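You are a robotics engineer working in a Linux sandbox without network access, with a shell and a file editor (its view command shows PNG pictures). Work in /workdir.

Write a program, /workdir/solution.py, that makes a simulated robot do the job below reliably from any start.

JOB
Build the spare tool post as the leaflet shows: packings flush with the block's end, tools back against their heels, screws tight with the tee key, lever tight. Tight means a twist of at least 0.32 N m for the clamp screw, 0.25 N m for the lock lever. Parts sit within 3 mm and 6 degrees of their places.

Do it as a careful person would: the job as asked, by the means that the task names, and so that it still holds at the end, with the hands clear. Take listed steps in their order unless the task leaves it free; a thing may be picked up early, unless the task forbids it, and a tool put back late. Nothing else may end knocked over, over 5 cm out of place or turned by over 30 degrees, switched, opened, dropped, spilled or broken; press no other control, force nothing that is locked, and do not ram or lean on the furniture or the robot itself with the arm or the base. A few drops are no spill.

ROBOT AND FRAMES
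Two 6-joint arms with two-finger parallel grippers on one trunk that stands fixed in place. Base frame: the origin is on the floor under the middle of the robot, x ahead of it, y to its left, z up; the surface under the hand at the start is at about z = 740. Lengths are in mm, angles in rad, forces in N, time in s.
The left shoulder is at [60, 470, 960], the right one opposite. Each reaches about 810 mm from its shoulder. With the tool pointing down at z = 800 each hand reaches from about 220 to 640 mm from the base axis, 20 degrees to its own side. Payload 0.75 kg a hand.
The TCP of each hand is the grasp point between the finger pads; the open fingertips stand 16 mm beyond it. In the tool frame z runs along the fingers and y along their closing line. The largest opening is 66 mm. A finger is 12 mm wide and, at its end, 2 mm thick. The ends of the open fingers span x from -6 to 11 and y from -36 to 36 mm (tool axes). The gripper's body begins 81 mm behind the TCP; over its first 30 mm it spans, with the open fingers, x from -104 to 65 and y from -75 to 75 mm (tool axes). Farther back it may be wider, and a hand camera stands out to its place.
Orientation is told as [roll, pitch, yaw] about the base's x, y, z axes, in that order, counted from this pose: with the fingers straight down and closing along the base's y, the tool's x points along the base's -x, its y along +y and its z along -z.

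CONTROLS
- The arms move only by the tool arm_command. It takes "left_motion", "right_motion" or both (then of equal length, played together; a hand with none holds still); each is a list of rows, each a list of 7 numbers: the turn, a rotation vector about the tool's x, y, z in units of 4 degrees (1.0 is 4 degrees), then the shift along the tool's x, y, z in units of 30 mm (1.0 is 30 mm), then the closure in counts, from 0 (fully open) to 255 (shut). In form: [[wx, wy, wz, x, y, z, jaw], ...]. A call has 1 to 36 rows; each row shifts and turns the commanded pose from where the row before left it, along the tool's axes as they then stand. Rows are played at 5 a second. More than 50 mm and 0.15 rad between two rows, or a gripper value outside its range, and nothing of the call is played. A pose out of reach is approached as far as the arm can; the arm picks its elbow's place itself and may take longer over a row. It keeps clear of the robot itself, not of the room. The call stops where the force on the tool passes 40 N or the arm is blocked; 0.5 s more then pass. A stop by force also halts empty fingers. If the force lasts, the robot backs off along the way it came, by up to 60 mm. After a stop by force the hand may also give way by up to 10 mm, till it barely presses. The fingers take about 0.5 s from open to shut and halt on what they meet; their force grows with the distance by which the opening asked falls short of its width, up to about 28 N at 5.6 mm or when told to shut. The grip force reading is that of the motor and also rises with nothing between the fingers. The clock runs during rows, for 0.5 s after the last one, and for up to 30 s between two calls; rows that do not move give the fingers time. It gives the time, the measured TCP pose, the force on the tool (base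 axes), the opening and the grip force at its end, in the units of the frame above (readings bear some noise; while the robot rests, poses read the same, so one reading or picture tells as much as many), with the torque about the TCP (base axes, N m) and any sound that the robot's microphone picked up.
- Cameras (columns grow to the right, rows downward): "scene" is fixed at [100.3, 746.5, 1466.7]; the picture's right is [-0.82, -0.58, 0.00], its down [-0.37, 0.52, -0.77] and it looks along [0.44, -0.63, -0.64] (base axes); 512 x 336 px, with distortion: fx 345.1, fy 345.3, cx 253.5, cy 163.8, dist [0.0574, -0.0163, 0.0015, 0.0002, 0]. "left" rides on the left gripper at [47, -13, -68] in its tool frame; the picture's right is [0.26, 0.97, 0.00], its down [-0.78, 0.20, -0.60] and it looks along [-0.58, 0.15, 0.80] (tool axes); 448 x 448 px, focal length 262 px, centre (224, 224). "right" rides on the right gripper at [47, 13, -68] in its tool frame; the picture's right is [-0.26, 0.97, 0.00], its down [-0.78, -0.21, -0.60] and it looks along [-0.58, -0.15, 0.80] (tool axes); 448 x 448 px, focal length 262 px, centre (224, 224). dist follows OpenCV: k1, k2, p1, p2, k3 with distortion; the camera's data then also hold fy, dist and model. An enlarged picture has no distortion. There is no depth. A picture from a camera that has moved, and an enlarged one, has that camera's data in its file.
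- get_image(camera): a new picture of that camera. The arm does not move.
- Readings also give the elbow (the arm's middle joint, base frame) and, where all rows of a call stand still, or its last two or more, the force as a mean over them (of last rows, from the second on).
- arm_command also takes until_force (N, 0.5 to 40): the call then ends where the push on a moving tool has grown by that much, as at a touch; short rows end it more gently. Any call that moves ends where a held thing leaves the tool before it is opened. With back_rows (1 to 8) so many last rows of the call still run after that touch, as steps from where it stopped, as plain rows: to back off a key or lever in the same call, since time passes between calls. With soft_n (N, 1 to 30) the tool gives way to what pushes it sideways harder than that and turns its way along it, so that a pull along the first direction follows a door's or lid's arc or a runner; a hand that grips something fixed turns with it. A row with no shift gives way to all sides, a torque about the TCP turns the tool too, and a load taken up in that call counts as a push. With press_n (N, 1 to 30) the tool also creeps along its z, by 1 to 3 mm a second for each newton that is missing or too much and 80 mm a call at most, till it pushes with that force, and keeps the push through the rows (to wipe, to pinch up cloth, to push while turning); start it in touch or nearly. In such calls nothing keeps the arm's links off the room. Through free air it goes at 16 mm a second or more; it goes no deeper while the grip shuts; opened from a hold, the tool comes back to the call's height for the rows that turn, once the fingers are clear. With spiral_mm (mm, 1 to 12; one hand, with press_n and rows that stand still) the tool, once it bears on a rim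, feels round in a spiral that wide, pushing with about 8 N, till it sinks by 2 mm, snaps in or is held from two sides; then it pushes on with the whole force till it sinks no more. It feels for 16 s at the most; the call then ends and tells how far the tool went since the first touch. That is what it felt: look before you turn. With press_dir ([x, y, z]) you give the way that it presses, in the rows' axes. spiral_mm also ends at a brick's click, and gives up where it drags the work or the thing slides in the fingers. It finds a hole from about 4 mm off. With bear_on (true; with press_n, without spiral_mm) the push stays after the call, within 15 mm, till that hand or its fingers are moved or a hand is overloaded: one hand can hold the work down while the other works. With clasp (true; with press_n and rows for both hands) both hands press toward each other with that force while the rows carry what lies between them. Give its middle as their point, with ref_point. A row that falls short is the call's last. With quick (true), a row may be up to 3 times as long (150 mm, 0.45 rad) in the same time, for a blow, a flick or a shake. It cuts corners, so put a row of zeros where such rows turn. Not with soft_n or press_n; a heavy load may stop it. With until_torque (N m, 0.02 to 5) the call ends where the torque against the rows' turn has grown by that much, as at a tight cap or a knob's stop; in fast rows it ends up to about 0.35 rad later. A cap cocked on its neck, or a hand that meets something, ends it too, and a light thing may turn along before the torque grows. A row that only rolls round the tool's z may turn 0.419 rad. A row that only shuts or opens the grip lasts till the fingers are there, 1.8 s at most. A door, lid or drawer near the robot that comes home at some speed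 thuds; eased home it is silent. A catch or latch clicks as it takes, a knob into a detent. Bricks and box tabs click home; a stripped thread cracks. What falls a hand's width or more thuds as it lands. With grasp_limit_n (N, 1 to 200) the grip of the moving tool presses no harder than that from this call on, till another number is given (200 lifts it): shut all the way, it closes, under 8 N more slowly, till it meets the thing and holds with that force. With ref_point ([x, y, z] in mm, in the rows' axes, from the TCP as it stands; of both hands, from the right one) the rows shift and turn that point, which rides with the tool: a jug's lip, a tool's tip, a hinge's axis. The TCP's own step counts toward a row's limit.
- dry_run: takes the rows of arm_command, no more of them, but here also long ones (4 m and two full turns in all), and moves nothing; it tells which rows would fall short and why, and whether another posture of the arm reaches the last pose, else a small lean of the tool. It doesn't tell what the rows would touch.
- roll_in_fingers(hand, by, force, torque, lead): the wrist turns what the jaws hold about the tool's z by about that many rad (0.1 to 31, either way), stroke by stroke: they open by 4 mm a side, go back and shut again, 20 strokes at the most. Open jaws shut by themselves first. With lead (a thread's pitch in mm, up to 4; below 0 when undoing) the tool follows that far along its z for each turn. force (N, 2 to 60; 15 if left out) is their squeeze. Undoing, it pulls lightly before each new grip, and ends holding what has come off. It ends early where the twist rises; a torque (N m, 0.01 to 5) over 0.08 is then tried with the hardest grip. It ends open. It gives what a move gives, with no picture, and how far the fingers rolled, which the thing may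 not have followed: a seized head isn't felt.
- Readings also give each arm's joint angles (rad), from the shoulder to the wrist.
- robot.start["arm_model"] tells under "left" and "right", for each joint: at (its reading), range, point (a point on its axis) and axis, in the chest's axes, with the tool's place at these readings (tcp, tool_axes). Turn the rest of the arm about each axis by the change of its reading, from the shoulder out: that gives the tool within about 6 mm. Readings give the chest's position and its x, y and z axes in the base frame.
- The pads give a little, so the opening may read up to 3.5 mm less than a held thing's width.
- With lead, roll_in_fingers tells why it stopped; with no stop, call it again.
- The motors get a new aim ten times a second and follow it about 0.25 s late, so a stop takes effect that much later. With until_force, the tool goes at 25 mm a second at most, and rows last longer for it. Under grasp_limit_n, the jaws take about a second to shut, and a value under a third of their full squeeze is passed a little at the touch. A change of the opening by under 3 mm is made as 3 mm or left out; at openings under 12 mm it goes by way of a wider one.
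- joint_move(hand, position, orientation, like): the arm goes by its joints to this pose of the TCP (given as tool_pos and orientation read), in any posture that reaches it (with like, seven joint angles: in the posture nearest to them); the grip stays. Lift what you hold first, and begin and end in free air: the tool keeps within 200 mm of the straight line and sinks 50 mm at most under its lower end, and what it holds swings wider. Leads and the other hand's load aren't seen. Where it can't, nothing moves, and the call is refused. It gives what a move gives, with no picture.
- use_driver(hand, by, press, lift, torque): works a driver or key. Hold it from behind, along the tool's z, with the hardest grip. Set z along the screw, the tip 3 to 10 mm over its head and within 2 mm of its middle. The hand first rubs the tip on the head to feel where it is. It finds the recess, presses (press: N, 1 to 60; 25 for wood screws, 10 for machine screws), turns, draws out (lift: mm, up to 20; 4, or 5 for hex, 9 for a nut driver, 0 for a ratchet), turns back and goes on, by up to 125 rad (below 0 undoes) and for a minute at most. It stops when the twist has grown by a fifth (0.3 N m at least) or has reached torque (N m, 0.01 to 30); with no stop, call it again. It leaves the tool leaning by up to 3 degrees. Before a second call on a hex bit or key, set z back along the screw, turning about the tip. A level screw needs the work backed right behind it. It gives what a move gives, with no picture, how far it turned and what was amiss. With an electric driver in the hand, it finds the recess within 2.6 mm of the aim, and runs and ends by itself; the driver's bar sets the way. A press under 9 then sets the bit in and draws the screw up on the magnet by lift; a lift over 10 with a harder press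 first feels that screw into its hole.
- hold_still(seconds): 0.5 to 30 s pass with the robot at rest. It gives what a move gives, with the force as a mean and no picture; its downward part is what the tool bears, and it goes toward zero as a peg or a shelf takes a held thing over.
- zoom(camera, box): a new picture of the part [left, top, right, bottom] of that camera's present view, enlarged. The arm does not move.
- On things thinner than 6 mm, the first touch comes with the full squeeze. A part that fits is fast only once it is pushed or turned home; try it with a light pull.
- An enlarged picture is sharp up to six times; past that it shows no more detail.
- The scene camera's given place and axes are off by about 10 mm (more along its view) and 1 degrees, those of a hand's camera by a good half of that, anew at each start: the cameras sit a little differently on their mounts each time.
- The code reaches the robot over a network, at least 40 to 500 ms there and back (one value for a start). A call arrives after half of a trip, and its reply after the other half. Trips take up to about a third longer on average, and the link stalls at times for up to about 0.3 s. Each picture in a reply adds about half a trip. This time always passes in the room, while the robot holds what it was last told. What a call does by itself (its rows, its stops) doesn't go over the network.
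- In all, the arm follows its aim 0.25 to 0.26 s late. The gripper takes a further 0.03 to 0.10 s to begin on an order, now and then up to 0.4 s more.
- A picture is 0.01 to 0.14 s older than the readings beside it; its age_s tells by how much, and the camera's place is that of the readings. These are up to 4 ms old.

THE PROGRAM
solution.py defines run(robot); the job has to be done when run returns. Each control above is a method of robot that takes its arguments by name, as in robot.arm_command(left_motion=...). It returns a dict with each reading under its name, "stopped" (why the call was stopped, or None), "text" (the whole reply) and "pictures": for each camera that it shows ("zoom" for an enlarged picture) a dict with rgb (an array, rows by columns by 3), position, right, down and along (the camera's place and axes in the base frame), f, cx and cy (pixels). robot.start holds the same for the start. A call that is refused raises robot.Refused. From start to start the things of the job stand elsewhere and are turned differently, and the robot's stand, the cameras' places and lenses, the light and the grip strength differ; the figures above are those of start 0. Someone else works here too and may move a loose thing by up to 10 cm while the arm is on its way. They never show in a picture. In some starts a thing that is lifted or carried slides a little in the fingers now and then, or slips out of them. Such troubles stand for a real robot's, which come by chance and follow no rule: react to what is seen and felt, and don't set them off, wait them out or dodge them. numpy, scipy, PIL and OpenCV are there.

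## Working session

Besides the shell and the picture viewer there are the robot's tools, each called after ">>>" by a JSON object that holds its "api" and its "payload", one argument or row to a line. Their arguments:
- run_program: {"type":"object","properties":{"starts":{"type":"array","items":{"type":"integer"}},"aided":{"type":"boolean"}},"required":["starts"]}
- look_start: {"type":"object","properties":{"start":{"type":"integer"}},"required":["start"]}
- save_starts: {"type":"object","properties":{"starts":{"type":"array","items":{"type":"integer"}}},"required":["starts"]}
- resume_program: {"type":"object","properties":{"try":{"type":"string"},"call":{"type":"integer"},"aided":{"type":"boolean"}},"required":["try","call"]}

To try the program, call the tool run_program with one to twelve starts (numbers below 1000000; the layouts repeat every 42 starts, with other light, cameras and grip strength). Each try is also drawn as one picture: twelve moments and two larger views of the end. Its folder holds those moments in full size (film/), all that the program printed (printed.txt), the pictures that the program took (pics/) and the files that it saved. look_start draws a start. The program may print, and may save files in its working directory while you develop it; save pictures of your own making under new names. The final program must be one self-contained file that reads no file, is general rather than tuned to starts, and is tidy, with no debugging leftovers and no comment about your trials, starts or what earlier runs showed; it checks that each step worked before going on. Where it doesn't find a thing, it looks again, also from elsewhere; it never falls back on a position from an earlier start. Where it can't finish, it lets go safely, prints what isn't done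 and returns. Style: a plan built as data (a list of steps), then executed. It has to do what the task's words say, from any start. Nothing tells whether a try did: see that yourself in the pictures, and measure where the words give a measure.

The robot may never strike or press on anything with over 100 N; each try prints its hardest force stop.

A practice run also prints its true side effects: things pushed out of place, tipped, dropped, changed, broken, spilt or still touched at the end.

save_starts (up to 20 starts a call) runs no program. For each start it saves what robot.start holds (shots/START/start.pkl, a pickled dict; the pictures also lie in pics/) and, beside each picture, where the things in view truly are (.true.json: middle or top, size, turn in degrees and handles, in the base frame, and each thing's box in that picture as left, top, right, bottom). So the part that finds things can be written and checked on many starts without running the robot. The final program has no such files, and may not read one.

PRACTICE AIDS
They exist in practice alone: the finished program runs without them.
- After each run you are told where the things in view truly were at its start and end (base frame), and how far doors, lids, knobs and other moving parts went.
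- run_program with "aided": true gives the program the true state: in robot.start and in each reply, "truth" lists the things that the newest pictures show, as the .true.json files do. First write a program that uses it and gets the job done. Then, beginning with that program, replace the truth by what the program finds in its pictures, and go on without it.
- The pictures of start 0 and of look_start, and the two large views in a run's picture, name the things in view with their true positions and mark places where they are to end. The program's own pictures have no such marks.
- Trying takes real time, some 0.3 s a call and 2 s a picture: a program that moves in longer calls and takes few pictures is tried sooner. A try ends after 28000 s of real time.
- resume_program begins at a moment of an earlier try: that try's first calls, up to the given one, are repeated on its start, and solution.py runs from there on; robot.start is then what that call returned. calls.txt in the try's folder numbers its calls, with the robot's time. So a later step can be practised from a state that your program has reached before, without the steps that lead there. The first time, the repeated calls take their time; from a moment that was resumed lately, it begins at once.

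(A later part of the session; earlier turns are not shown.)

```bash
cd /workdir && ls && wc -l src/*.py && cat build.sh && cat src/1_math.py src/5_arm.py
```

```text
L
build.sh
exp
pics
runs
shots
solution.py
src
start0
tmp
   141 src/1_math.py
   287 src/2_vision.py
   155 src/3_parts.py
   127 src/4_find.py
   246 src/5_arm.py
   269 src/6_cell.py
   175 src/7_grasp.py
   375 src/8_handle.py
   358 src/9_turn.py
   155 src/9_zplan.py
   102 src/dev.py
  2390 total
#!/bin/bash
cd /workdir
if [ "$1" = final ]; then cat src/[0-9]_*.py > solution.py; else cat src/[0-9]_*.py src/dev.py "$@" > solution.py; fi
python -c "import ast;ast.parse(open('solution.py').read())" && wc -l solution.py
"""Builds the spare tool post as its leaflet shows.

The hand cameras find every thing by fitting a model of its edges to the pictures.  The bolted
slide serves as the gauge that the arms are calibrated on.  Poses are 4 x 4 matrices in the base
frame, lengths are in mm and angles in rad.
"""
import functools
import itertools
from dataclasses import dataclass, field

import cv2
import numpy as np
from scipy.optimize import least_squares
from scipy.spatial import ConvexHull, KDTree
from scipy.spatial.transform import Rotation

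DEG = np.pi / 180
TABLE = 740.0
X, Y, Z = np.eye(3)


class Trouble(Exception):
    """A step did not go as planned."""


class Stop(Trouble):
    """An arm met a force or a torque that ended its move."""


class Slip(Trouble):
    """The fingers lost what they held."""


# ---------------------------------------------------------------- rigid motions

def at(x=0.0, y=0.0, z=0.0):
    return np.array([[1, 0, 0, x], [0, 1, 0, y], [0, 0, 1, z], [0, 0, 0, 1.0]])


def rx(a):
    c, s = np.cos(a), np.sin(a)
    return np.array([[1, 0, 0, 0], [0, c, -s, 0], [0, s, c, 0], [0, 0, 0, 1]])


def ry(a):
    c, s = np.cos(a), np.sin(a)
    return np.array([[c, 0, s, 0], [0, 1, 0, 0], [-s, 0, c, 0], [0, 0, 0, 1]])


def rz(a):
    c, s = np.cos(a), np.sin(a)
    return np.array([[c, -s, 0, 0], [s, c, 0, 0], [0, 0, 1, 0], [0, 0, 0, 1]])


def pose(axes, place=(0, 0, 0)):
    T = at(*place)
    T[:3, :3] = axes[:3, :3]
    return T


def twist(step):
    """The pose given by a rotation vector followed by a shift."""
    return pose(cv2.Rodrigues(np.array(step[:3], float))[0], step[3:])


def inv(T):
    return pose(T.T, -T[:3, 3] @ T[:3, :3])


def apply(T, points):
    return np.asarray(points, float) @ T[:3, :3].T + T[:3, 3]


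def length(v):
    return np.linalg.norm(v, axis=-1)


def unit(v):
    return v / (length(v)[..., None] + 1e-12)


def wrap(a, period=2 * np.pi):
    return (a + period / 2) % period - period / 2


def heading(v):
    return np.arctan2(v[1], v[0])


def lean(T):
    """The angle between a pose's z and the vertical."""
    return np.arccos(np.clip(T[2, 2], -1, 1))


def gap(A, B):
    """The rotation vector and the shift, in base axes, that take pose B to pose A."""
    R = A[:3, :3] @ B[:3, :3].T
    v, c = np.array([R[2, 1] - R[1, 2], R[0, 2] - R[2, 0], R[1, 0] - R[0, 1]]) / 2, (R.trace() - 1) / 2
    v = unit(v) * np.arctan2(length(v), c) if c > -0.99 else Rotation.from_matrix(R).as_rotvec()
    return np.concatenate([v, A[:3, 3] - B[:3, 3]])


def nudge(T, step):
    """Turns a pose about its own origin and shifts it, both in base axes."""
    return pose(twist(step) @ T, T[:3, 3] + step[3:])


def about(point, T):
    """The turn T, made about a point."""
    return at(*point) @ T @ at(*-np.asarray(point, float))


def turns(n):
    return [rz(2 * np.pi * k / n) for k in range(n)]


def swept(T, angles):
    """The motions that turn clockwise about a pose's z by these angles."""
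    return [T @ rz(-angle) @ inv(T) for angle in angles]


def along(z, place=(0, 0, 0)):
    """A pose whose z points along the given direction."""
    z = unit(np.asarray(z, float))
    x = unit(np.cross(Y if abs(z[1]) < 0.9 else X, z))
    return pose(np.stack([x, np.cross(z, x), z], 1), place)


def between(A, B, step=15.0, turn=0.1):
    """Poses on the straight way from A (left out) to B."""
    d = gap(B, A)
    n = int(max(length(d[3:]) / step, length(d[:3]) / turn)) + 1
    return [nudge(A, d * k / n) for k in range(1, n + 1)]


def belief(degrees, mm, axes=np.eye(4)):
    """The information matrix of a pose known to within these spreads along the given axes."""
    spread = np.concatenate([DEG * np.ones(3) * degrees, np.ones(3) * mm])
    R = np.kron(np.eye(2), axes[:3, :3])
    return R @ np.diag(spread ** -2.0) @ R.T


# ---------------------------------------------------------------- the arms

SIDES = {'left': -1, 'right': 1}
RANGES = np.array([[-3.0, 3.0], [-1.7, 1.15], [0.64, 2.9], [-2.9, 2.9], [0.2, 2.1], [-2.95, 2.95]])
READING_OFFSETS = np.array([0, -1.4, 0.9, 0, -0.2, 0]) / 1000
DROOP = np.array([0, 54, 16, 40, 40, 0]) / 1e6
YIELD = np.array([0, 6, 2, 16, 16, 16]) / 1e6
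FRICTION = np.array([2, 10.5, 6.5, 3, 4, 2.5]) / 1000
TRUNK_FRONT, TRUNK_TOP = 182, 843
UPPER_ARM, CROOK = np.hypot(60, 300), np.arctan2(60, 300)


def shoulder(side):
    return np.array([60, -470 * SIDES[side], 960.0])


def links(side, q):
    s = SIDES[side]
    steps = [at(*shoulder(side)) @ rz(s * q[0]), ry(q[1]), at(60, 0, 300) @ ry(q[2]),
             at(z=300) @ rz(s * q[3]), ry(q[4]), rz(s * q[5]) @ at(z=200)]
    return np.array(list(itertools.accumulate(steps, np.matmul)))


def forward(side, q):
    return links(side, q)[-1]


def jacobian(side, q, point=(0, 0, 0)):
    """How the tool turns, and a point of the tool frame moves, with each joint."""
    L = links(side, q)
    axes = np.where(np.array([1, 0, 0, 1, 0, 1])[:, None], SIDES[side] * L[:, :3, 2], L[:, :3, 1])
    return np.concatenate([axes.T, np.cross(axes, apply(L[-1], point) - L[:, :3, 3]).T])


def elbow_angle(side, T):
    """The elbow's angle at one tool pose or many; a pose that is too far gives a straight elbow."""
    reach = length(T[..., :3, 3] - 200 * T[..., :3, 2] - shoulder(side))
    return CROOK + np.arccos(np.clip((reach ** 2 - UPPER_ARM ** 2 - 300 ** 2) / (600 * UPPER_ARM), -1, 1))


def inverse(side, T):
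    """The joint angles of one tool pose or many."""
    s, wrist = SIDES[side], (T[..., :3, 3] - 200 * T[..., :3, 2] - shoulder(side)).T
    bend = elbow_angle(side, T) - CROOK
    lift = np.arctan2(np.hypot(*wrist[:2]), wrist[2]) - np.arctan2(300 * np.sin(bend), UPPER_ARM + 300 * np.cos(bend))
    forearm = Rotation.from_euler('ZY', np.transpose([heading(wrist), lift + bend]))
    x, y, z = (forearm.inv().as_matrix() @ T[..., :3, :3]).T
    return np.transpose([s * heading(wrist), lift - CROOK, bend + CROOK, s * heading(z),
                         np.arccos(np.clip(z[2], -1, 1)), s * np.arctan2(y[2], -x[2])])


def trunk_gap(T):
    """The gap between the gripper, at one pose or many, and the robot's trunk."""
    poses, skin = T.reshape(-1, 4, 4), gripper_shape(OPEN).skin[0][::12]
    gaps, near = np.full(len(poses), 100.0), poses[:, 0, 3] - 200 * poses[:, 0, 2].clip(0) < TRUNK_FRONT + 170
    x, z = (poses[near, k, :3] @ skin.T + poses[near, k, 3:] for k in (0, 2))
    gaps[near] = np.maximum(x - TRUNK_FRONT, z - TRUNK_TOP).min(1)
    return gaps.reshape(T.shape[:-2])


def leverage(side, q):
    """The lever of the hand's weight about each joint."""
    return jacobian(side, q, (0, 0, -100))[5]


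def camera_pose(picture):
    axes = np.stack([picture['right'], picture['down'], picture['along']], 1)
    return pose(Rotation.from_matrix(axes).as_matrix(), picture['position'])


class Arm:
    """One arm.  It leads each joint's command by that joint's droop and friction."""

    def __init__(self, robot, side):
        self.robot, self.side, self.twin = robot, side, None
        self.errors = np.zeros(14)
        self.lead, self.band = np.zeros(6), np.zeros(6)
        self.jaw, self.held, self.grasp, self.width = 0.0, None, None, 0.0
        self.command, self.rows, self.goal, self.directions = None, [], None, None
        self.jolted, self.way_out = False, None
        self.read(robot.start)
        self.lens = inv(forward(side, self.q)) @ camera_pose(robot.start['pictures'][side])

    def read(self, reply):
        side, self.reply = self.side, reply
        told = pose(Rotation.from_euler('xyz', reply[side + '_orientation']).as_matrix() @ ry(np.pi)[:3, :3],
                    reply[side + '_tool_pos'])
        q = np.delete(reply[side + '_joint angles'], 2) + READING_OFFSETS
        J, trust = jacobian(side, q), belief(0.06, 0.12)
        self.q = q + np.linalg.solve(J.T @ trust @ J + np.eye(6) / 0.0007 ** 2, J.T @ trust @ gap(told, forward(side, q)))
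        self.opening = reply[side + '_opening']

    def true_pose(self, q, errors=None):
        """Where the fingers truly are at these readings: joint offsets, sag, and the fingers' seat."""
        e = self.errors if errors is None else errors
        sag = np.array([0, e[6], e[7], 0, 0, 0]) * leverage(self.side, q) / 500
        return forward(self.side, q + e[:6] + sag) @ twist(e[8:])

    @property
    def pose(self):
        return self.true_pose(self.q)

    def joints(self, T):
        """The readings at which the fingers truly are at T."""
        q = inverse(self.side, T @ inv(twist(self.errors[8:]))) - self.errors[:6]
        return q - np.array([0, *self.errors[6:8], 0, 0, 0]) * leverage(self.side, q) / 500

    def leeway(self, T):
        """How far the joints are from the ends of their ranges, and from the trunk, at one tool pose or many."""
        q = inverse(self.side, T) - self.errors[:6]
        return np.minimum(np.minimum(q - RANGES[:, 0], RANGES[:, 1] - q).min(-1), trunk_gap(T) / 400)

    def azimuth(self, point):
        return heading(np.subtract(point[:2], shoulder(self.side)[:2]))

    def balls(self, q):
        """Balls that cover the forearm and the hand: their centres and radii."""
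        L = links(self.side, q)
        forearm = np.c_[np.linspace(L[2, :3, 3], L[3, :3, 3], 6), np.full(6, 50)]
        return np.concatenate([forearm, np.c_[apply(L[-1], HAND_BALLS[:, :3]), HAND_BALLS[:, 3]]])

    def aim(self, q, directions):
        """The commanded pose that holds the joints at q while they turn in these directions."""
        droop = DROOP * leverage(self.side, q)
        if self.held:
            centre = apply(self.held.in_hand, self.held.shape.middle)
            droop += YIELD * WEIGHTS.get(self.held.kind, 0.5) * jacobian(self.side, q, centre)[5]
        return forward(self.side, q + droop + self.lead + directions * (FRICTION + 0.42 * abs(droop) + self.band))

    def queue(self, *poses):
        """Adds the rows that lead to these commanded poses."""
        for T in poses:
            for piece in between(self.command, T, 48, 0.145):
                d = gap(inv(self.command) @ piece, np.eye(4))
                self.rows.append([*d[:3] / (4 * DEG), *d[3:] / 30, self.jaw])
                self.command = piece

    def trace(self, path):
        """Adds the rows that run through these joint readings."""
        path = np.array([self.goal if self.rows else self.q, *path])
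        if abs(np.diff(path, axis=0)).max() > 1.0:
            raise Trouble(f'the {self.side} wrist would have to swing round')
        directions = np.clip(np.diff(path, axis=0) / 0.0004, -1, 1)
        self.queue(*[self.aim(q, d) for q, d in zip(path, [directions[0], *directions])])
        self.goal, self.directions = path[-1], directions[-1]

    def send(self, **options):
        """Plays the rows."""
        rows, self.rows = self.rows, []
        for k in range(0, len(rows), 36):
            self.read(self.robot.arm_command(**{self.side + '_motion': rows[k:k + 36]}, **options))
            self.twin.read(self.reply)
            if why := self.reply['stopped']:
                self.command, self.jolted = forward(self.side, self.q), 'now the measured one' not in why
                raise (Slip if 'left the tool' in why else Stop)(f'the {self.side} arm was stopped: {why}')

    def follow(self, path, free=True):
        """Runs through joint readings and rests in the middle of the friction's band, where nothing creeps."""
        for _ in range(3):
            self.trace(path)
            self.queue(self.command, self.command, self.aim(self.goal, 0))
            try:
                self.send()
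                break
            except Slip:
                self.check_hold()
                path = path[length(path - self.q).argmin():]
        if free and abs(self.goal - self.q).max() > 0.06:
            raise Trouble(f'the {self.side} arm does not get where it is sent')
        if free:
            short = np.clip(self.goal - self.q, -0.012, 0.012)
            self.lead += 0.25 * short * abs(self.directions)
            self.band = np.clip(self.band + 0.06 * short * self.directions, -0.003, 0.004)

    def line(self, *poses, step=15.0, turn=0.1):
        """Joint readings on straight lines through true poses, from where the rows end."""
        first = self.true_pose(self.goal) if self.rows else self.pose
        return [self.joints(T) for A, B in zip([first, *poses], poses) for T in between(A, B, step, turn)]

    def glide(self, *poses, step=15.0, turn=0.1, free=True):
        self.follow(self.line(*poses, step=step, turn=turn), free)

    def check_hold(self):
        if self.held and not -4.5 < self.opening - self.width < 4:
            lost, self.held = self.held, None
            raise Slip(f'the {lost.kind} is not in the fingers')

    def roll(self, angle):
        """Adds rows that turn only the last joint."""
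        n = int(abs(angle) / 0.36) + 1
        self.rows += [[0, 0, angle / n / (4 * DEG), 0, 0, 0, self.jaw] for _ in range(n + 1)]
        self.rows[-1][2], self.command = 0, self.command @ rz(angle)

    def settle(self, T, point=TIP, sideways=0.6, height=1.0, tries=5, free=True):
        """Small corrections, with as few of the large joints as will do, until a tool point is in place."""
        for _ in range(tries):
            error = gap(T @ at(*point), self.pose @ at(*point))
            if length(error[3:5]) < sideways and abs(error[5]) < height and length(error[:3]) < 0.8 * DEG:
                break
            J, trust = jacobian(self.side, self.q, point), belief(0.4, (sideways / 2, sideways / 2, height / 2))
            choices = []
            for moving in itertools.product((0, 1), repeat=3):
                K = J * [*moving, 1, 1, 1]
                step = np.linalg.solve(K.T @ trust @ K + np.eye(6) / 0.02 ** 2, K.T @ trust @ error)
                left = error - K @ step
                choices.append((left @ trust @ left + 3 * sum(moving), step))
            self.follow([self.q + min(choices, key=lambda c: c[0])[1]], free)

    def set_jaw(self, opening):
        """Takes effect with the next move."""
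        self.jaw = float(np.clip(255 * (1 - opening / OPEN), 0, 255))

    def grip(self, opening, **options):
        self.set_jaw(opening)
        self.queue(self.command, self.command)
        self.send(**options)

    def wake(self, T):
        """Sets the commanded pose anew, by a move of the joints through free air."""
        q = self.joints(T)
        self.command, self.jolted = forward(self.side, q), False
        angles = Rotation.from_matrix((self.command @ ry(np.pi))[:3, :3]).as_euler('xyz')
        self.read(self.robot.joint_move(hand=self.side, position=self.command[:3, 3], orientation=angles,
                                        like=np.insert(q, 2, 0)))

    def looking(self, point, distance, azimuth, tilt, roll=0.0, pixel=(0, -0.3)):
        """The tool pose that shows a point in the part of the picture that the fingers leave free."""
        camera = tool_axes(azimuth, tilt, roll) @ self.lens
        return pose(camera, point - distance * unit(camera[:3, :3] @ [*pixel, 1])) @ inv(self.lens)

    def view(self, points=None, margin=1.25):
        """A new picture, enlarged round the points if there are any."""
        box = None
        if points is not None:
            P = apply(inv(self.pose @ self.lens), points)
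            u = np.clip(224 + 262.3 * P[:, :2] / np.maximum(P[:, 2:], 10), 0, 448)
            size = int(np.clip(margin * np.ptp(u, axis=0).max() + 8, 76, 448))
            corner = np.clip((u.min(0) + u.max(0) - size) / 2, 0, 448 - size).astype(int).tolist()
            box = corner + [c + size for c in corner] if size < 400 else None
        reply = self.robot.zoom(camera=self.side, box=box) if box else self.robot.get_image(camera=self.side)
        picture = reply['pictures']['zoom' if box else self.side]
        view = View(picture, self.pose @ self.lens, [(finger_shape(round(self.opening)), self.pose)])
        view.arm, view.q = self, self.q.copy()
        return view
```

```bash
cd /workdir && cat src/3_parts.py src/6_cell.py
```

```text
# ---------------------------------------------------------------- the things of the job

STUD_TOP = 96.7
SLIDE_HEIGHT = 53.6
PIN = np.array([-19.0, 0, 0])
PACKING_PLACES = [rz(turn) @ at(-13, 21.3, 9.7) for turn in (0, np.pi)]
ON_PACKING = at(16, 0, 5)
HANDLE = at(10, 0, 21.5) @ ry(-19 * DEG)
SCREW_HOLES = [np.array([x, y, 42.0]) for x in (-14.1, 14.1) for y in (21.3, -21.3)]


def slide_shape():
    s = Shape().box((-36, -108, -25), (36, 42, 0)).box((-29, -116.3, -46.1), (29, 47.4, -25))
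    s.box((-62.2, -130.4, -SLIDE_HEIGHT), (62.2, 62.2, -46.1))
    s.rod((0, 0, 0), (0, 0, STUD_TOP - 0.8), 4.76, rims=[0]).rim((0, 0, STUD_TOP), 4)
    s.rod(PIN, PIN + 14 * Z, 3, rims=[0]).rim(PIN + 15 * Z, 2.3)
    s.rod((0, -118.8, -13), (0, -130.8, -13), 17).rod((0, -130.8, -13), (0, -140, -13), 24.4)
    for x, y in itertools.product((-50.3, 50.3), (50.4, -118.8)):
        s.rod((x, y, -46.1), (x, y, -40.6), 6.2)
    return s.hull(list(itertools.product((-22, 22), (-140, -166), (-35, 9))))


def block_shape():
    s = Shape().box((-26, -28, 0), (26, 28, 9.7)).box((-26, -28, 31.3), (26, 28, 42))
    s.box((-26, -14.5, 9.7), (26, 14.5, 31.3), edges='xz').rim((0, 0, 42), 10.3)
    for hole in SCREW_HOLES:
        s.rim(hole, 4.7)
    return s


def tool_shape():
    s = Shape().box((-48, -6, 0), (-17.5, 6, 12), 'green').box((-17.5, -6, 0), (35.4, 6, 12), edges='x')
    s.line((35.4, 6, 12), (48, 5.8, 12), (35.4, -3, 12))
    return s.hull([(35.4, y, z) for y in (-4, 6) for z in (0, 12)] + [(48, 5.8, 12)])


def lever_shape():
    s = Shape().rod((0, 0, 0), (0, 0, 27.6), 15).rim((0, 0, 18.2), 15).rim((0, 0, 0), 6.5)
    s.hull(np.concatenate([15 * circle(16) + 27.6 * Z, 10.5 * circle(16) + 30.9 * Z])).rim(30.9 * Z, 10.5)
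    return s.rod(*apply(HANDLE, [0 * X, 60 * X]), 4.4, rims=[])


def key_shape():
    s, hexagon = Shape().rounded_box((-36, -7, 89.5), (36, 7, 106), 3.2, 'red'), 3.46 * circle(6)
    for corner in hexagon:
        s.line(corner, corner + 89.5 * Z)
    return s.line(*hexagon, hexagon[0]).hull(np.concatenate([hexagon, hexagon + 89.5 * Z]))


def screw_block_shape():
    s = Shape().box((-85, -22, 0), (85, 22, 22), 'wood')
    for x in (-66, -22, 22, 66):
        s.rim((x, 0, 22), 4.5)
    return s


SHAPES = {
    'slide': slide_shape(),
    'sleeve': Shape().rod((0, 0, 0), (0, 0, 48), 9, 'bronze').rim(48 * Z, 6.24),
    'ring': Shape().rod((0, 0, 0), (0, 0, 8), 27).rim(8 * Z, 10.3).rim(PIN + 8 * Z, 4.9),
    'block': block_shape(),
    'packing': Shape().box((-39, -6, 0), (39, 6, 5), 'brass').box((-39, -6, 5), (-32, 6, 17), 'brass'),
    'tool': tool_shape(),
    'screw': Shape().rod(22 * Z, 30 * Z, 6.5, 'dark').rod((0, 0, 0), 22 * Z, 3.7, 'dark', [0]).rim(30 * Z, 3.5),
    'collar': Shape().rod((0, 0, 0), (0, 0, 28), 12).rim(28 * Z, 6.4),
    'washer': Shape().rod((0, 0, 0), (0, 0, 5), 14, 'brass').rim(5 * Z, 6.4),
    'lever': lever_shape(),
    'key': key_shape(),
    'key block': Shape().box((-32, -32, 0), (32, 32, 34), 'wood').rim(34 * Z, 4.5),
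    'peg': Shape().box((-22, -22, 0), (22, 22, 11.7), 'wood').rod(11.7 * Z, 20 * Z, 8, 'wood', rims=[]),
    'screw block': screw_block_shape(),
    'rest': (Shape().box((-42, -22, 0), (42, -12.4, 14)).box((-42, 12.4, 0), (42, 22, 14))
             .box((-42, -12.4, 0), (42, 12.4, 5.4))),
    'leaflet': (Shape().box((-96, -210, 0), (96, 210, 3))
                .hull([(x + d, y, z) for x, z in ((-96, 0), (-10, 265)) for y in (-210, 210) for d in (0, 8)])),
}
PIN_HOLE = Shape().rim(PIN + 8 * Z, 4.9)


def resting(kind, turn, raised=0.0):
    """A way to lie on the table, with the shape's middle over the origin."""
    corners = apply(turn, SHAPES[kind].corners)
    return at(*-apply(turn, SHAPES[kind].middle)[:2], raised - corners[:, 2].min()) @ turn


UPRIGHT, QUARTER = np.eye(4), np.pi / 2
LIES = {kind: [resting(kind, *way) for way in ways] for kind, ways in {
    'leaflet': [[UPRIGHT]], 'screw block': [[UPRIGHT]], 'key block': [[UPRIGHT]], 'peg': [[UPRIGHT]],
    'block': [[UPRIGHT]], 'rest': [[UPRIGHT]], 'ring': [[UPRIGHT]],
    'key': [[UPRIGHT, 6], [rx(QUARTER + 2 * DEG)]],
    'tool': [[UPRIGHT]],
    'lever': [[ry(9 * DEG) @ rx(QUARTER)], [ry(9 * DEG) @ rx(-QUARTER)], [UPRIGHT]],
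    'packing': [[UPRIGHT], [rx(QUARTER)], [rx(-QUARTER)], [UPRIGHT, 7], [ry(0.3)], [ry(-0.3)]],
    'sleeve': [[UPRIGHT], [ry(QUARTER)]],
    'collar': [[UPRIGHT], [ry(QUARTER)]],
    'washer': [[UPRIGHT, 20], [UPRIGHT]],
    'screw': [[ry(83 * DEG)], [UPRIGHT, 6]],
}.items()}
COUNTS = {'packing': 2, 'tool': 2, 'screw': 4}
WEIGHTS = {'block': 5.7, 'lever': 1.7, 'ring': 1.2, 'tool': 1.0}


# ---------------------------------------------------------------- the gripper, in its tool frame

TIP = np.array([2.9, 0, 16.0])
FINGER = [[(8, 0, 16), (-2.1, 0, 16), (7.5, 2.2, 16), (-2.1, 2.2, 16),
           (17, 4.9, -30), (-18.5, 4.5, -30), (17, 21.8, -30), (-18.5, 21.8, -30)],
          [(17, 4.9, -30), (-18.5, 4.5, -30), (17, 21.8, -30), (-18.5, 21.8, -30)]
          + list(itertools.product((29, -25), (6, 24), (-45, -55)))
          + list(itertools.product((17, -22), (6, 26), [-81]))]
FINGER_EDGES = [[(16.53, 4.95, -30), (7.98, 0, 16), (-2.11, 0, 16), (-23.67, 5.88, -45)],
                [(7.51, 2.18, 16), (16.96, 21.79, -30)],
                [(8.27, 4.95, -35), (1.26, 1.98, -1.43), (-13.58, 5.88, -45)]]
BODY = [((-28, -75, -116), (28, 75, -81)), ((-30, -30, -215), (30, 30, -116)),
        ((-104, -28, -175), (-28, 28, -98)), ((28, -27, -92), (66, 27, -62))]
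HAND_BALLS = np.array([(-45, 0, -135, 75), (0, 45, -100, 45), (0, -45, -100, 45), (40, 0, -77, 40),
                       (0, 0, -50, 55), (0, 0, -5, 40)])
OPEN = 66.0


def both_fingers(corners, opening):
    return [(np.array(corners) + opening / 2 * Y) * [1, side, 1] for side in (-1, 1)]


@functools.lru_cache(None)
def finger_shape(opening):
    s = Shape()
    for piece in FINGER:
        for corners in both_fingers(piece, opening):
            s.hull(corners)
    return s


@functools.lru_cache(None)
def gripper_shape(opening):
    s = Shape()
    s.solids += finger_shape(opening).solids
    for low, high in BODY:
        s.box(low, high)
    return s


def finger_outline(opening):
    s = Shape()
    for edge in FINGER_EDGES:
        for corners in both_fingers(edge, opening):
            s.line(*corners)
    return s


def tool_axes(azimuth, tilt=0.0, roll=0.0):
    """The fingers point down, then tilt so that they point toward the azimuth; the camera is behind them."""
    return rz(azimuth) @ ry(np.pi - tilt) @ rz(roll)


# ---------------------------------------------------------------- the work cell

SURVEY_SPOTS = [(-160, 420), (0, 430), (150, 380), (130, 170), (-10, 220), (-160, 220), (-150, 30)]


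@dataclass(eq=False)
class Thing:
    kind: str
    pose: np.ndarray
    mounted: bool = False
    in_hand: np.ndarray = field(default_factory=lambda: np.eye(4))

    @property
    def shape(self):
        return SHAPES[self.kind]

    @property
    def middle(self):
        return apply(self.pose, self.shape.middle)


class Cell:
    """The two arms, and what is known of the things round them."""

    def __init__(self, robot):
        self.robot = robot
        self.arms = left, right = [Arm(robot, side) for side in SIDES]
        left.twin, right.twin = right, left
        self.slide, self.table, self.key_yaw, self.things, self.sightings = None, None, None, [], []
        self.fitted, self.sockets = {}, {}

    @property
    def block(self):
        return self.all('block')[0]

    def standing(self, *but):
        """All the things that are in no hand."""
        return [t for t in self.things if t not in but and all(t is not arm.held for arm in self.arms)]

    def obstacles(self, *but):
        return np.concatenate([apply(t.pose, t.shape.skin[0]) for t in self.standing(*but)] + [np.zeros((1, 3))])

    def view(self, arm, points=None, margin=1.25):
        view, other = arm.view(points, margin), arm.twin
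        view.hands = view.blockers + [(gripper_shape(round(other.opening)), other.pose)]
        return self.aimed(view, None)

    def aimed(self, view, thing):
        """The view, with whatever is mounted or held as blockers of the sight on this thing."""
        view.blockers = view.hands + [(t.shape, t.pose) for t in self.standing(thing) if t.mounted]
        view.blockers += [(a.held.shape, a.pose @ a.held.in_hand) for a in self.arms if a.held not in (None, thing)]
        return view

    # ---- moving about

    def home(self, arm):
        return pose(tool_axes(0.15 * SIDES[arm.side]), shoulder(arm.side) + [300, 50 * SIDES[arm.side], 60])

    def apart(self, arm, q):
        """The gap between the hands and forearms, with this arm at the joint angles q."""
        mine, theirs = arm.balls(q), arm.twin.balls(arm.twin.q)
        return (length(mine[:, None, :3] - theirs[:, :3]) - mine[:, 3:] - theirs[:, 3]).min()

    def free_way(self, arm, goal):
        """Joint readings from here to the goal, over whatever stands in between; None if there are none."""
        points, opening, other = self.obstacles(), max(arm.opening, OPEN * (1 - arm.jaw / 255)), arm.twin
        if other.held:
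            points = np.concatenate([points, apply(other.pose, gripper_shape(round(other.opening)).skin[0]),
                                     apply(other.pose @ other.held.in_hand, other.held.shape.skin[0])])

        def gap_at(q):
            T = arm.true_pose(q)
            load = room(arm.held.shape, T @ arm.held.in_hand, points) if arm.held else np.inf
            return min(load, trunk_gap(T), room(gripper_shape(round(opening)), T, points))

        first, last = (gap_at(q) - 2 for q in (arm.q, goal))
        for wanted, rise in itertools.product((22, 12, 6), (0, 40, 80, 130, 190, 260)):
            floor = min(forward(arm.side, q)[2, 3] for q in (arm.q, goal))
            tops = [q - np.eye(6)[1] * max(0, floor + rise - forward(arm.side, q)[2, 3]) / abs(leverage(arm.side, q)[1])
                    for q in (arm.q, goal)]
            way = joint_line(arm.side, arm.q, *tops, goal)
            if all(gap_at(q) > min(wanted, first + 2 * k, last + 2 * (len(way) - 1 - k)) for k, q in enumerate(way)):
                return way

    def open_jaw(self, arm, opening):
        """Sets an empty hand's opening for its next move, after drawing back to where there is room for it."""
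        points = self.obstacles()
        back = next((b for b in range(0, 80, 20) if room(gripper_shape(round(opening)), arm.pose @ at(z=-b), points) > 8), 80)
        if back:
            arm.glide(arm.pose @ at(z=-back), step=10)
        arm.set_jaw(opening)

    def travel(self, arm, T, opening=OPEN):
        """Goes to a pose through free air; the other arm makes room if it has to."""
        if not arm.held:
            self.open_jaw(arm, opening)
        if arm.jolted:
            arm.wake(at(z=15) @ arm.pose)
        for back in (0, 30, 60):
            if way := self.free_way(arm, arm.joints(T @ at(z=-back))):
                way += [arm.joints(T @ at(z=-b)) for b in range(back - 15, -1, -15)]
                self.make_room(arm, way)
                arm.way_out = T
                return arm.follow(way)
        raise Trouble(f'the {arm.side} arm has no free way')

    def make_room(self, arm, way):
        other = arm.twin
        away = other.held or length(gap(other.pose, self.home(other))[3:]) < 30
        if not away and min(self.apart(arm, q) for q in way) < 20:
            self.travel(other, self.home(other))

    # ---- calibration

    def find_fingers(self, arm):
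        """Measures where the camera sits from the fingers in its pictures."""
        arm.wake(pose(tool_axes(0.2 * SIDES[arm.side], 0.9), shoulder(arm.side) + [370, 110 * SIDES[arm.side], 140]))
        for _ in range(3):
            view = arm.view()
            view.camera, view.blockers, outline = arm.lens, [], finger_outline(arm.opening)
            starts = [view.slid(outline, at(*arm.lens[:3, 2] * depth), 40) for depth in range(-12, 13, 4)]
            fit = max((refine(outline, T, belief(0.5, 5), [view], pivot=arm.lens[:3, 3]) for T in starts),
                      key=lambda f: f.score)
            if fit.score > 0.45:
                arm.lens = inv(fit.pose) @ arm.lens
                return
            arm.glide(arm.pose @ ry(-0.25))
        raise Trouble(f'the {arm.side} camera does not show its fingers')

    def find_slide(self, arm):
        """Looks for the green plate of the slide and returns the picture's best fit."""
        for x, y in ((480, 0), (480, 130), (480, -130), (600, 0), (380, 0)):
            T = arm.looking(np.array([x, y, TABLE]), 370, arm.azimuth((x, y)) / 2, 0.15)
            if arm.leeway(T) < 0:
                continue
            self.travel(arm, T)
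            view, shape, fits = arm.view(), SHAPES['slide'], []
            for dx, dy in itertools.product((-70, 70), (-80, 20, 120)):
                start = view.slid(shape, at(x + dx, y + dy, TABLE + SLIDE_HEIGHT), 60, level=True)
                start = view.slid(shape, start, 16, level=True)
                fits.append(refine(shape, start, belief(4, 20), [view]))
            fit = max(fits, key=lambda f: f.score * min(f.points, 100))
            if fit.score > 0.55 and fit.points > 60:
                return view, fit
        raise Trouble('the slide is not found')

    def note_slide(self, view, fit):
        """Adds a sighting of the slide, and solves for its place and the errors of both arms."""
        spread = np.linalg.inv(fit.information + belief(20, 100)) + np.linalg.inv(belief(0.05, 0.25))
        weight = np.linalg.cholesky(np.linalg.inv(spread)).T
        self.sightings.append((view.arm, view.q, view.arm.lens @ inv(view.camera) @ fit.pose, weight))
        spreads = np.array([1.5 * DEG] * 6 + [0.3 * DEG] * 2 + [0.25 * DEG] * 3 + [1.0] * 3)

        def residuals(x):
            errors = dict(zip(self.arms, x[4:].reshape(2, -1) * spreads))
            slide = at(x[0], x[1], TABLE + SLIDE_HEIGHT + x[2]) @ rz(x[3] * DEG)
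            seen = [w @ gap(arm.true_pose(q, errors[arm]) @ T, slide) for arm, q, T, w in self.sightings]
            return np.concatenate(seen + [[x[2] / 0.3, x[3] / 10], x[4:]])

        x = np.concatenate([fit.pose[:2, 3], [0, 0]] + [arm.errors / spreads for arm in self.arms])
        x = least_squares(residuals, x, loss='soft_l1', f_scale=2.0, max_nfev=12).x
        for arm, errors in zip(self.arms, x[4:].reshape(2, -1) * spreads):
            arm.errors = errors
        if self.slide is None:
            self.slide = Thing('slide', np.eye(4), mounted=True)
            self.things.append(self.slide)
        self.slide.pose = at(x[0], x[1], TABLE + SLIDE_HEIGHT + x[2]) @ rz(x[3] * DEG)

    def calibrate(self, arm):
        self.note_slide(*self.find_slide(arm))
        shape, centre = self.slide.shape, apply(self.slide.pose, (0, -20, 15))
        for swing, tilt, roll, distance in ((0, 10, 0, 270), (-35, 15, 0, 260), (0, 0, -50, 270), (0, 0, 50, 270),
                                            (40, 15, 0, 260), (25, 35, 0, 230), (0, 45, 0, 300), (-25, 35, 0, 230),
                                            (0, 20, 0, 210)):
            poses = [arm.looking(centre, distance, arm.azimuth(centre) + swing * DEG, (tilt + more) * DEG, roll * DEG)
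                     for more in (0, 10, 20)]
            poses = [T for T in poses if arm.leeway(T) > 0.05 and T[2, 3] > TABLE + 150]
            if poses:
                self.travel(arm, poses[0])
                view = self.aimed(self.view(arm, apply(self.slide.pose, shape.corners), 1.1), self.slide)
                start = view.slid(shape, self.slide.pose, 40)
                fit = refine(shape, start, belief(2, 8), [view])
                if fit.score > 0.5:
                    self.note_slide(view, fit)
        if sum(sighting[0] is arm for sighting in self.sightings) < 4:
            raise Trouble(f'the {arm.side} arm could not be calibrated')
        self.travel(arm, self.home(arm))

    # ---- finding things

    def look_from_above(self, arm, spot, distance, swing=0.0, least_tilt=0):
        """Brings the camera over a spot, as steeply as the arm and the things round it allow."""
        for farther, tilt in itertools.product((0, 50, 100), range(least_tilt, 70, 10)):
            T = arm.looking(spot, distance + farther, arm.azimuth(spot) + swing, tilt * DEG, pixel=(0, -0.42))
            if arm.leeway(T) > 0.05 and room(gripper_shape(66), T, self.obstacles()) > 20:
                self.travel(arm, T)
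                return True
        return False

    def survey(self, shift=(0, 0), swing=0.0):
        """Pictures the whole table and finds all the loose things anew."""
        stud, views = self.slide.pose[:3, 3], []
        for arm in self.arms:
            for x, y in np.add(SURVEY_SPOTS, shift):
                if self.look_from_above(arm, stud + [x, -y * SIDES[arm.side], -SLIDE_HEIGHT], 310, swing):
                    views.append(self.view(arm))
            self.travel(arm, self.home(arm))
        chart = Chart(views, stud[:2] + [-260, -620], stud[:2] + [450, 620])
        self.table = chart.places[cv2.erode(chart.table, np.ones((31, 31)), borderValue=0) > 0][::40]
        self.things = [t for t in self.things if t.mounted or t not in self.standing()]
        for kind in LIES:
            for _ in range(COUNTS.get(kind, 1) - len(self.all(kind))):
                if (T := chart.pick_out(kind)) is not None:
                    self.things.append(Thing(kind, T))

    def nearest_arm(self, point):
        """The arm that is nearest to a point, of those with an empty hand."""
        return min(self.arms, key=lambda arm: length(point - shoulder(arm.side)) + 1000 * bool(arm.held))

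    def all(self, kind):
        return [t for t in self.things if t.kind == kind]

    def inspect(self, thing):
        """Looks closely from two sides; tells whether the thing is still there, and corrects its pose."""
        centre, reach = thing.middle, thing.shape.radius + 14
        arm, views = self.nearest_arm(centre), []
        for swing in (-0.6, 0.6, 0):
            if len(views) < 2 and self.look_from_above(arm, centre, 150 + 1.3 * reach, swing):
                views.append(self.view(arm, centre + reach * circle(8), 1.0))
        chart = Chart(views, centre[:2] - reach - 10, centre[:2] + reach + 10)
        for t in self.all(thing.kind):
            if t is not thing:
                chart.strike(t.shape, t.pose)
        T = chart.pick_out(thing.kind) if views else None
        if T is not None and length(apply(T, thing.shape.middle) - centre) < 22:
            thing.pose = T
            return True
        return False

    def locate(self, kind):
        """A loose thing of this kind, freshly looked at."""
        for shift, swing in (((0, 0), 0.0), ((40, -50), 0.5), ((-20, 50), -0.5), (None, None)):
            loose = [t for t in self.all(kind) if not t.mounted]
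            for thing in sorted(loose, key=lambda t: -t.middle[2] + length(t.middle - self.slide.middle) / 100):
                if self.inspect(thing):
                    return thing
                break
            if shift:
                self.survey(shift, swing)
        raise Trouble(f'no {kind} is found')


def room(shape, T, points, floor=True):
    """The gap that a shape at T leaves to the table and to the points."""
    corners = apply(T, shape.corners)
    near = ((points > corners.min(0) - 25) & (points < corners.max(0) + 25)).all(1)
    return shape.distance(apply(inv(T), points[near])).min(initial=min(25, corners[:, 2].min() - TABLE) if floor else 25)


def joint_line(side, *corners):
    """Joint angles on straight lines between the corners, in steps that make a row."""
    way = []
    for a, b in zip(corners, corners[1:]):
        speed = jacobian(side, (a + b) / 2) @ (b - a)
        n = int(np.ceil(max(length(speed[3:]) / 28, length(speed[:3]) / 0.11, abs(b - a).max() / 0.13)))
        way += [a + (b - a) * k / n for k in range(1, n + 1)]
    return way or [corners[-1]]
```

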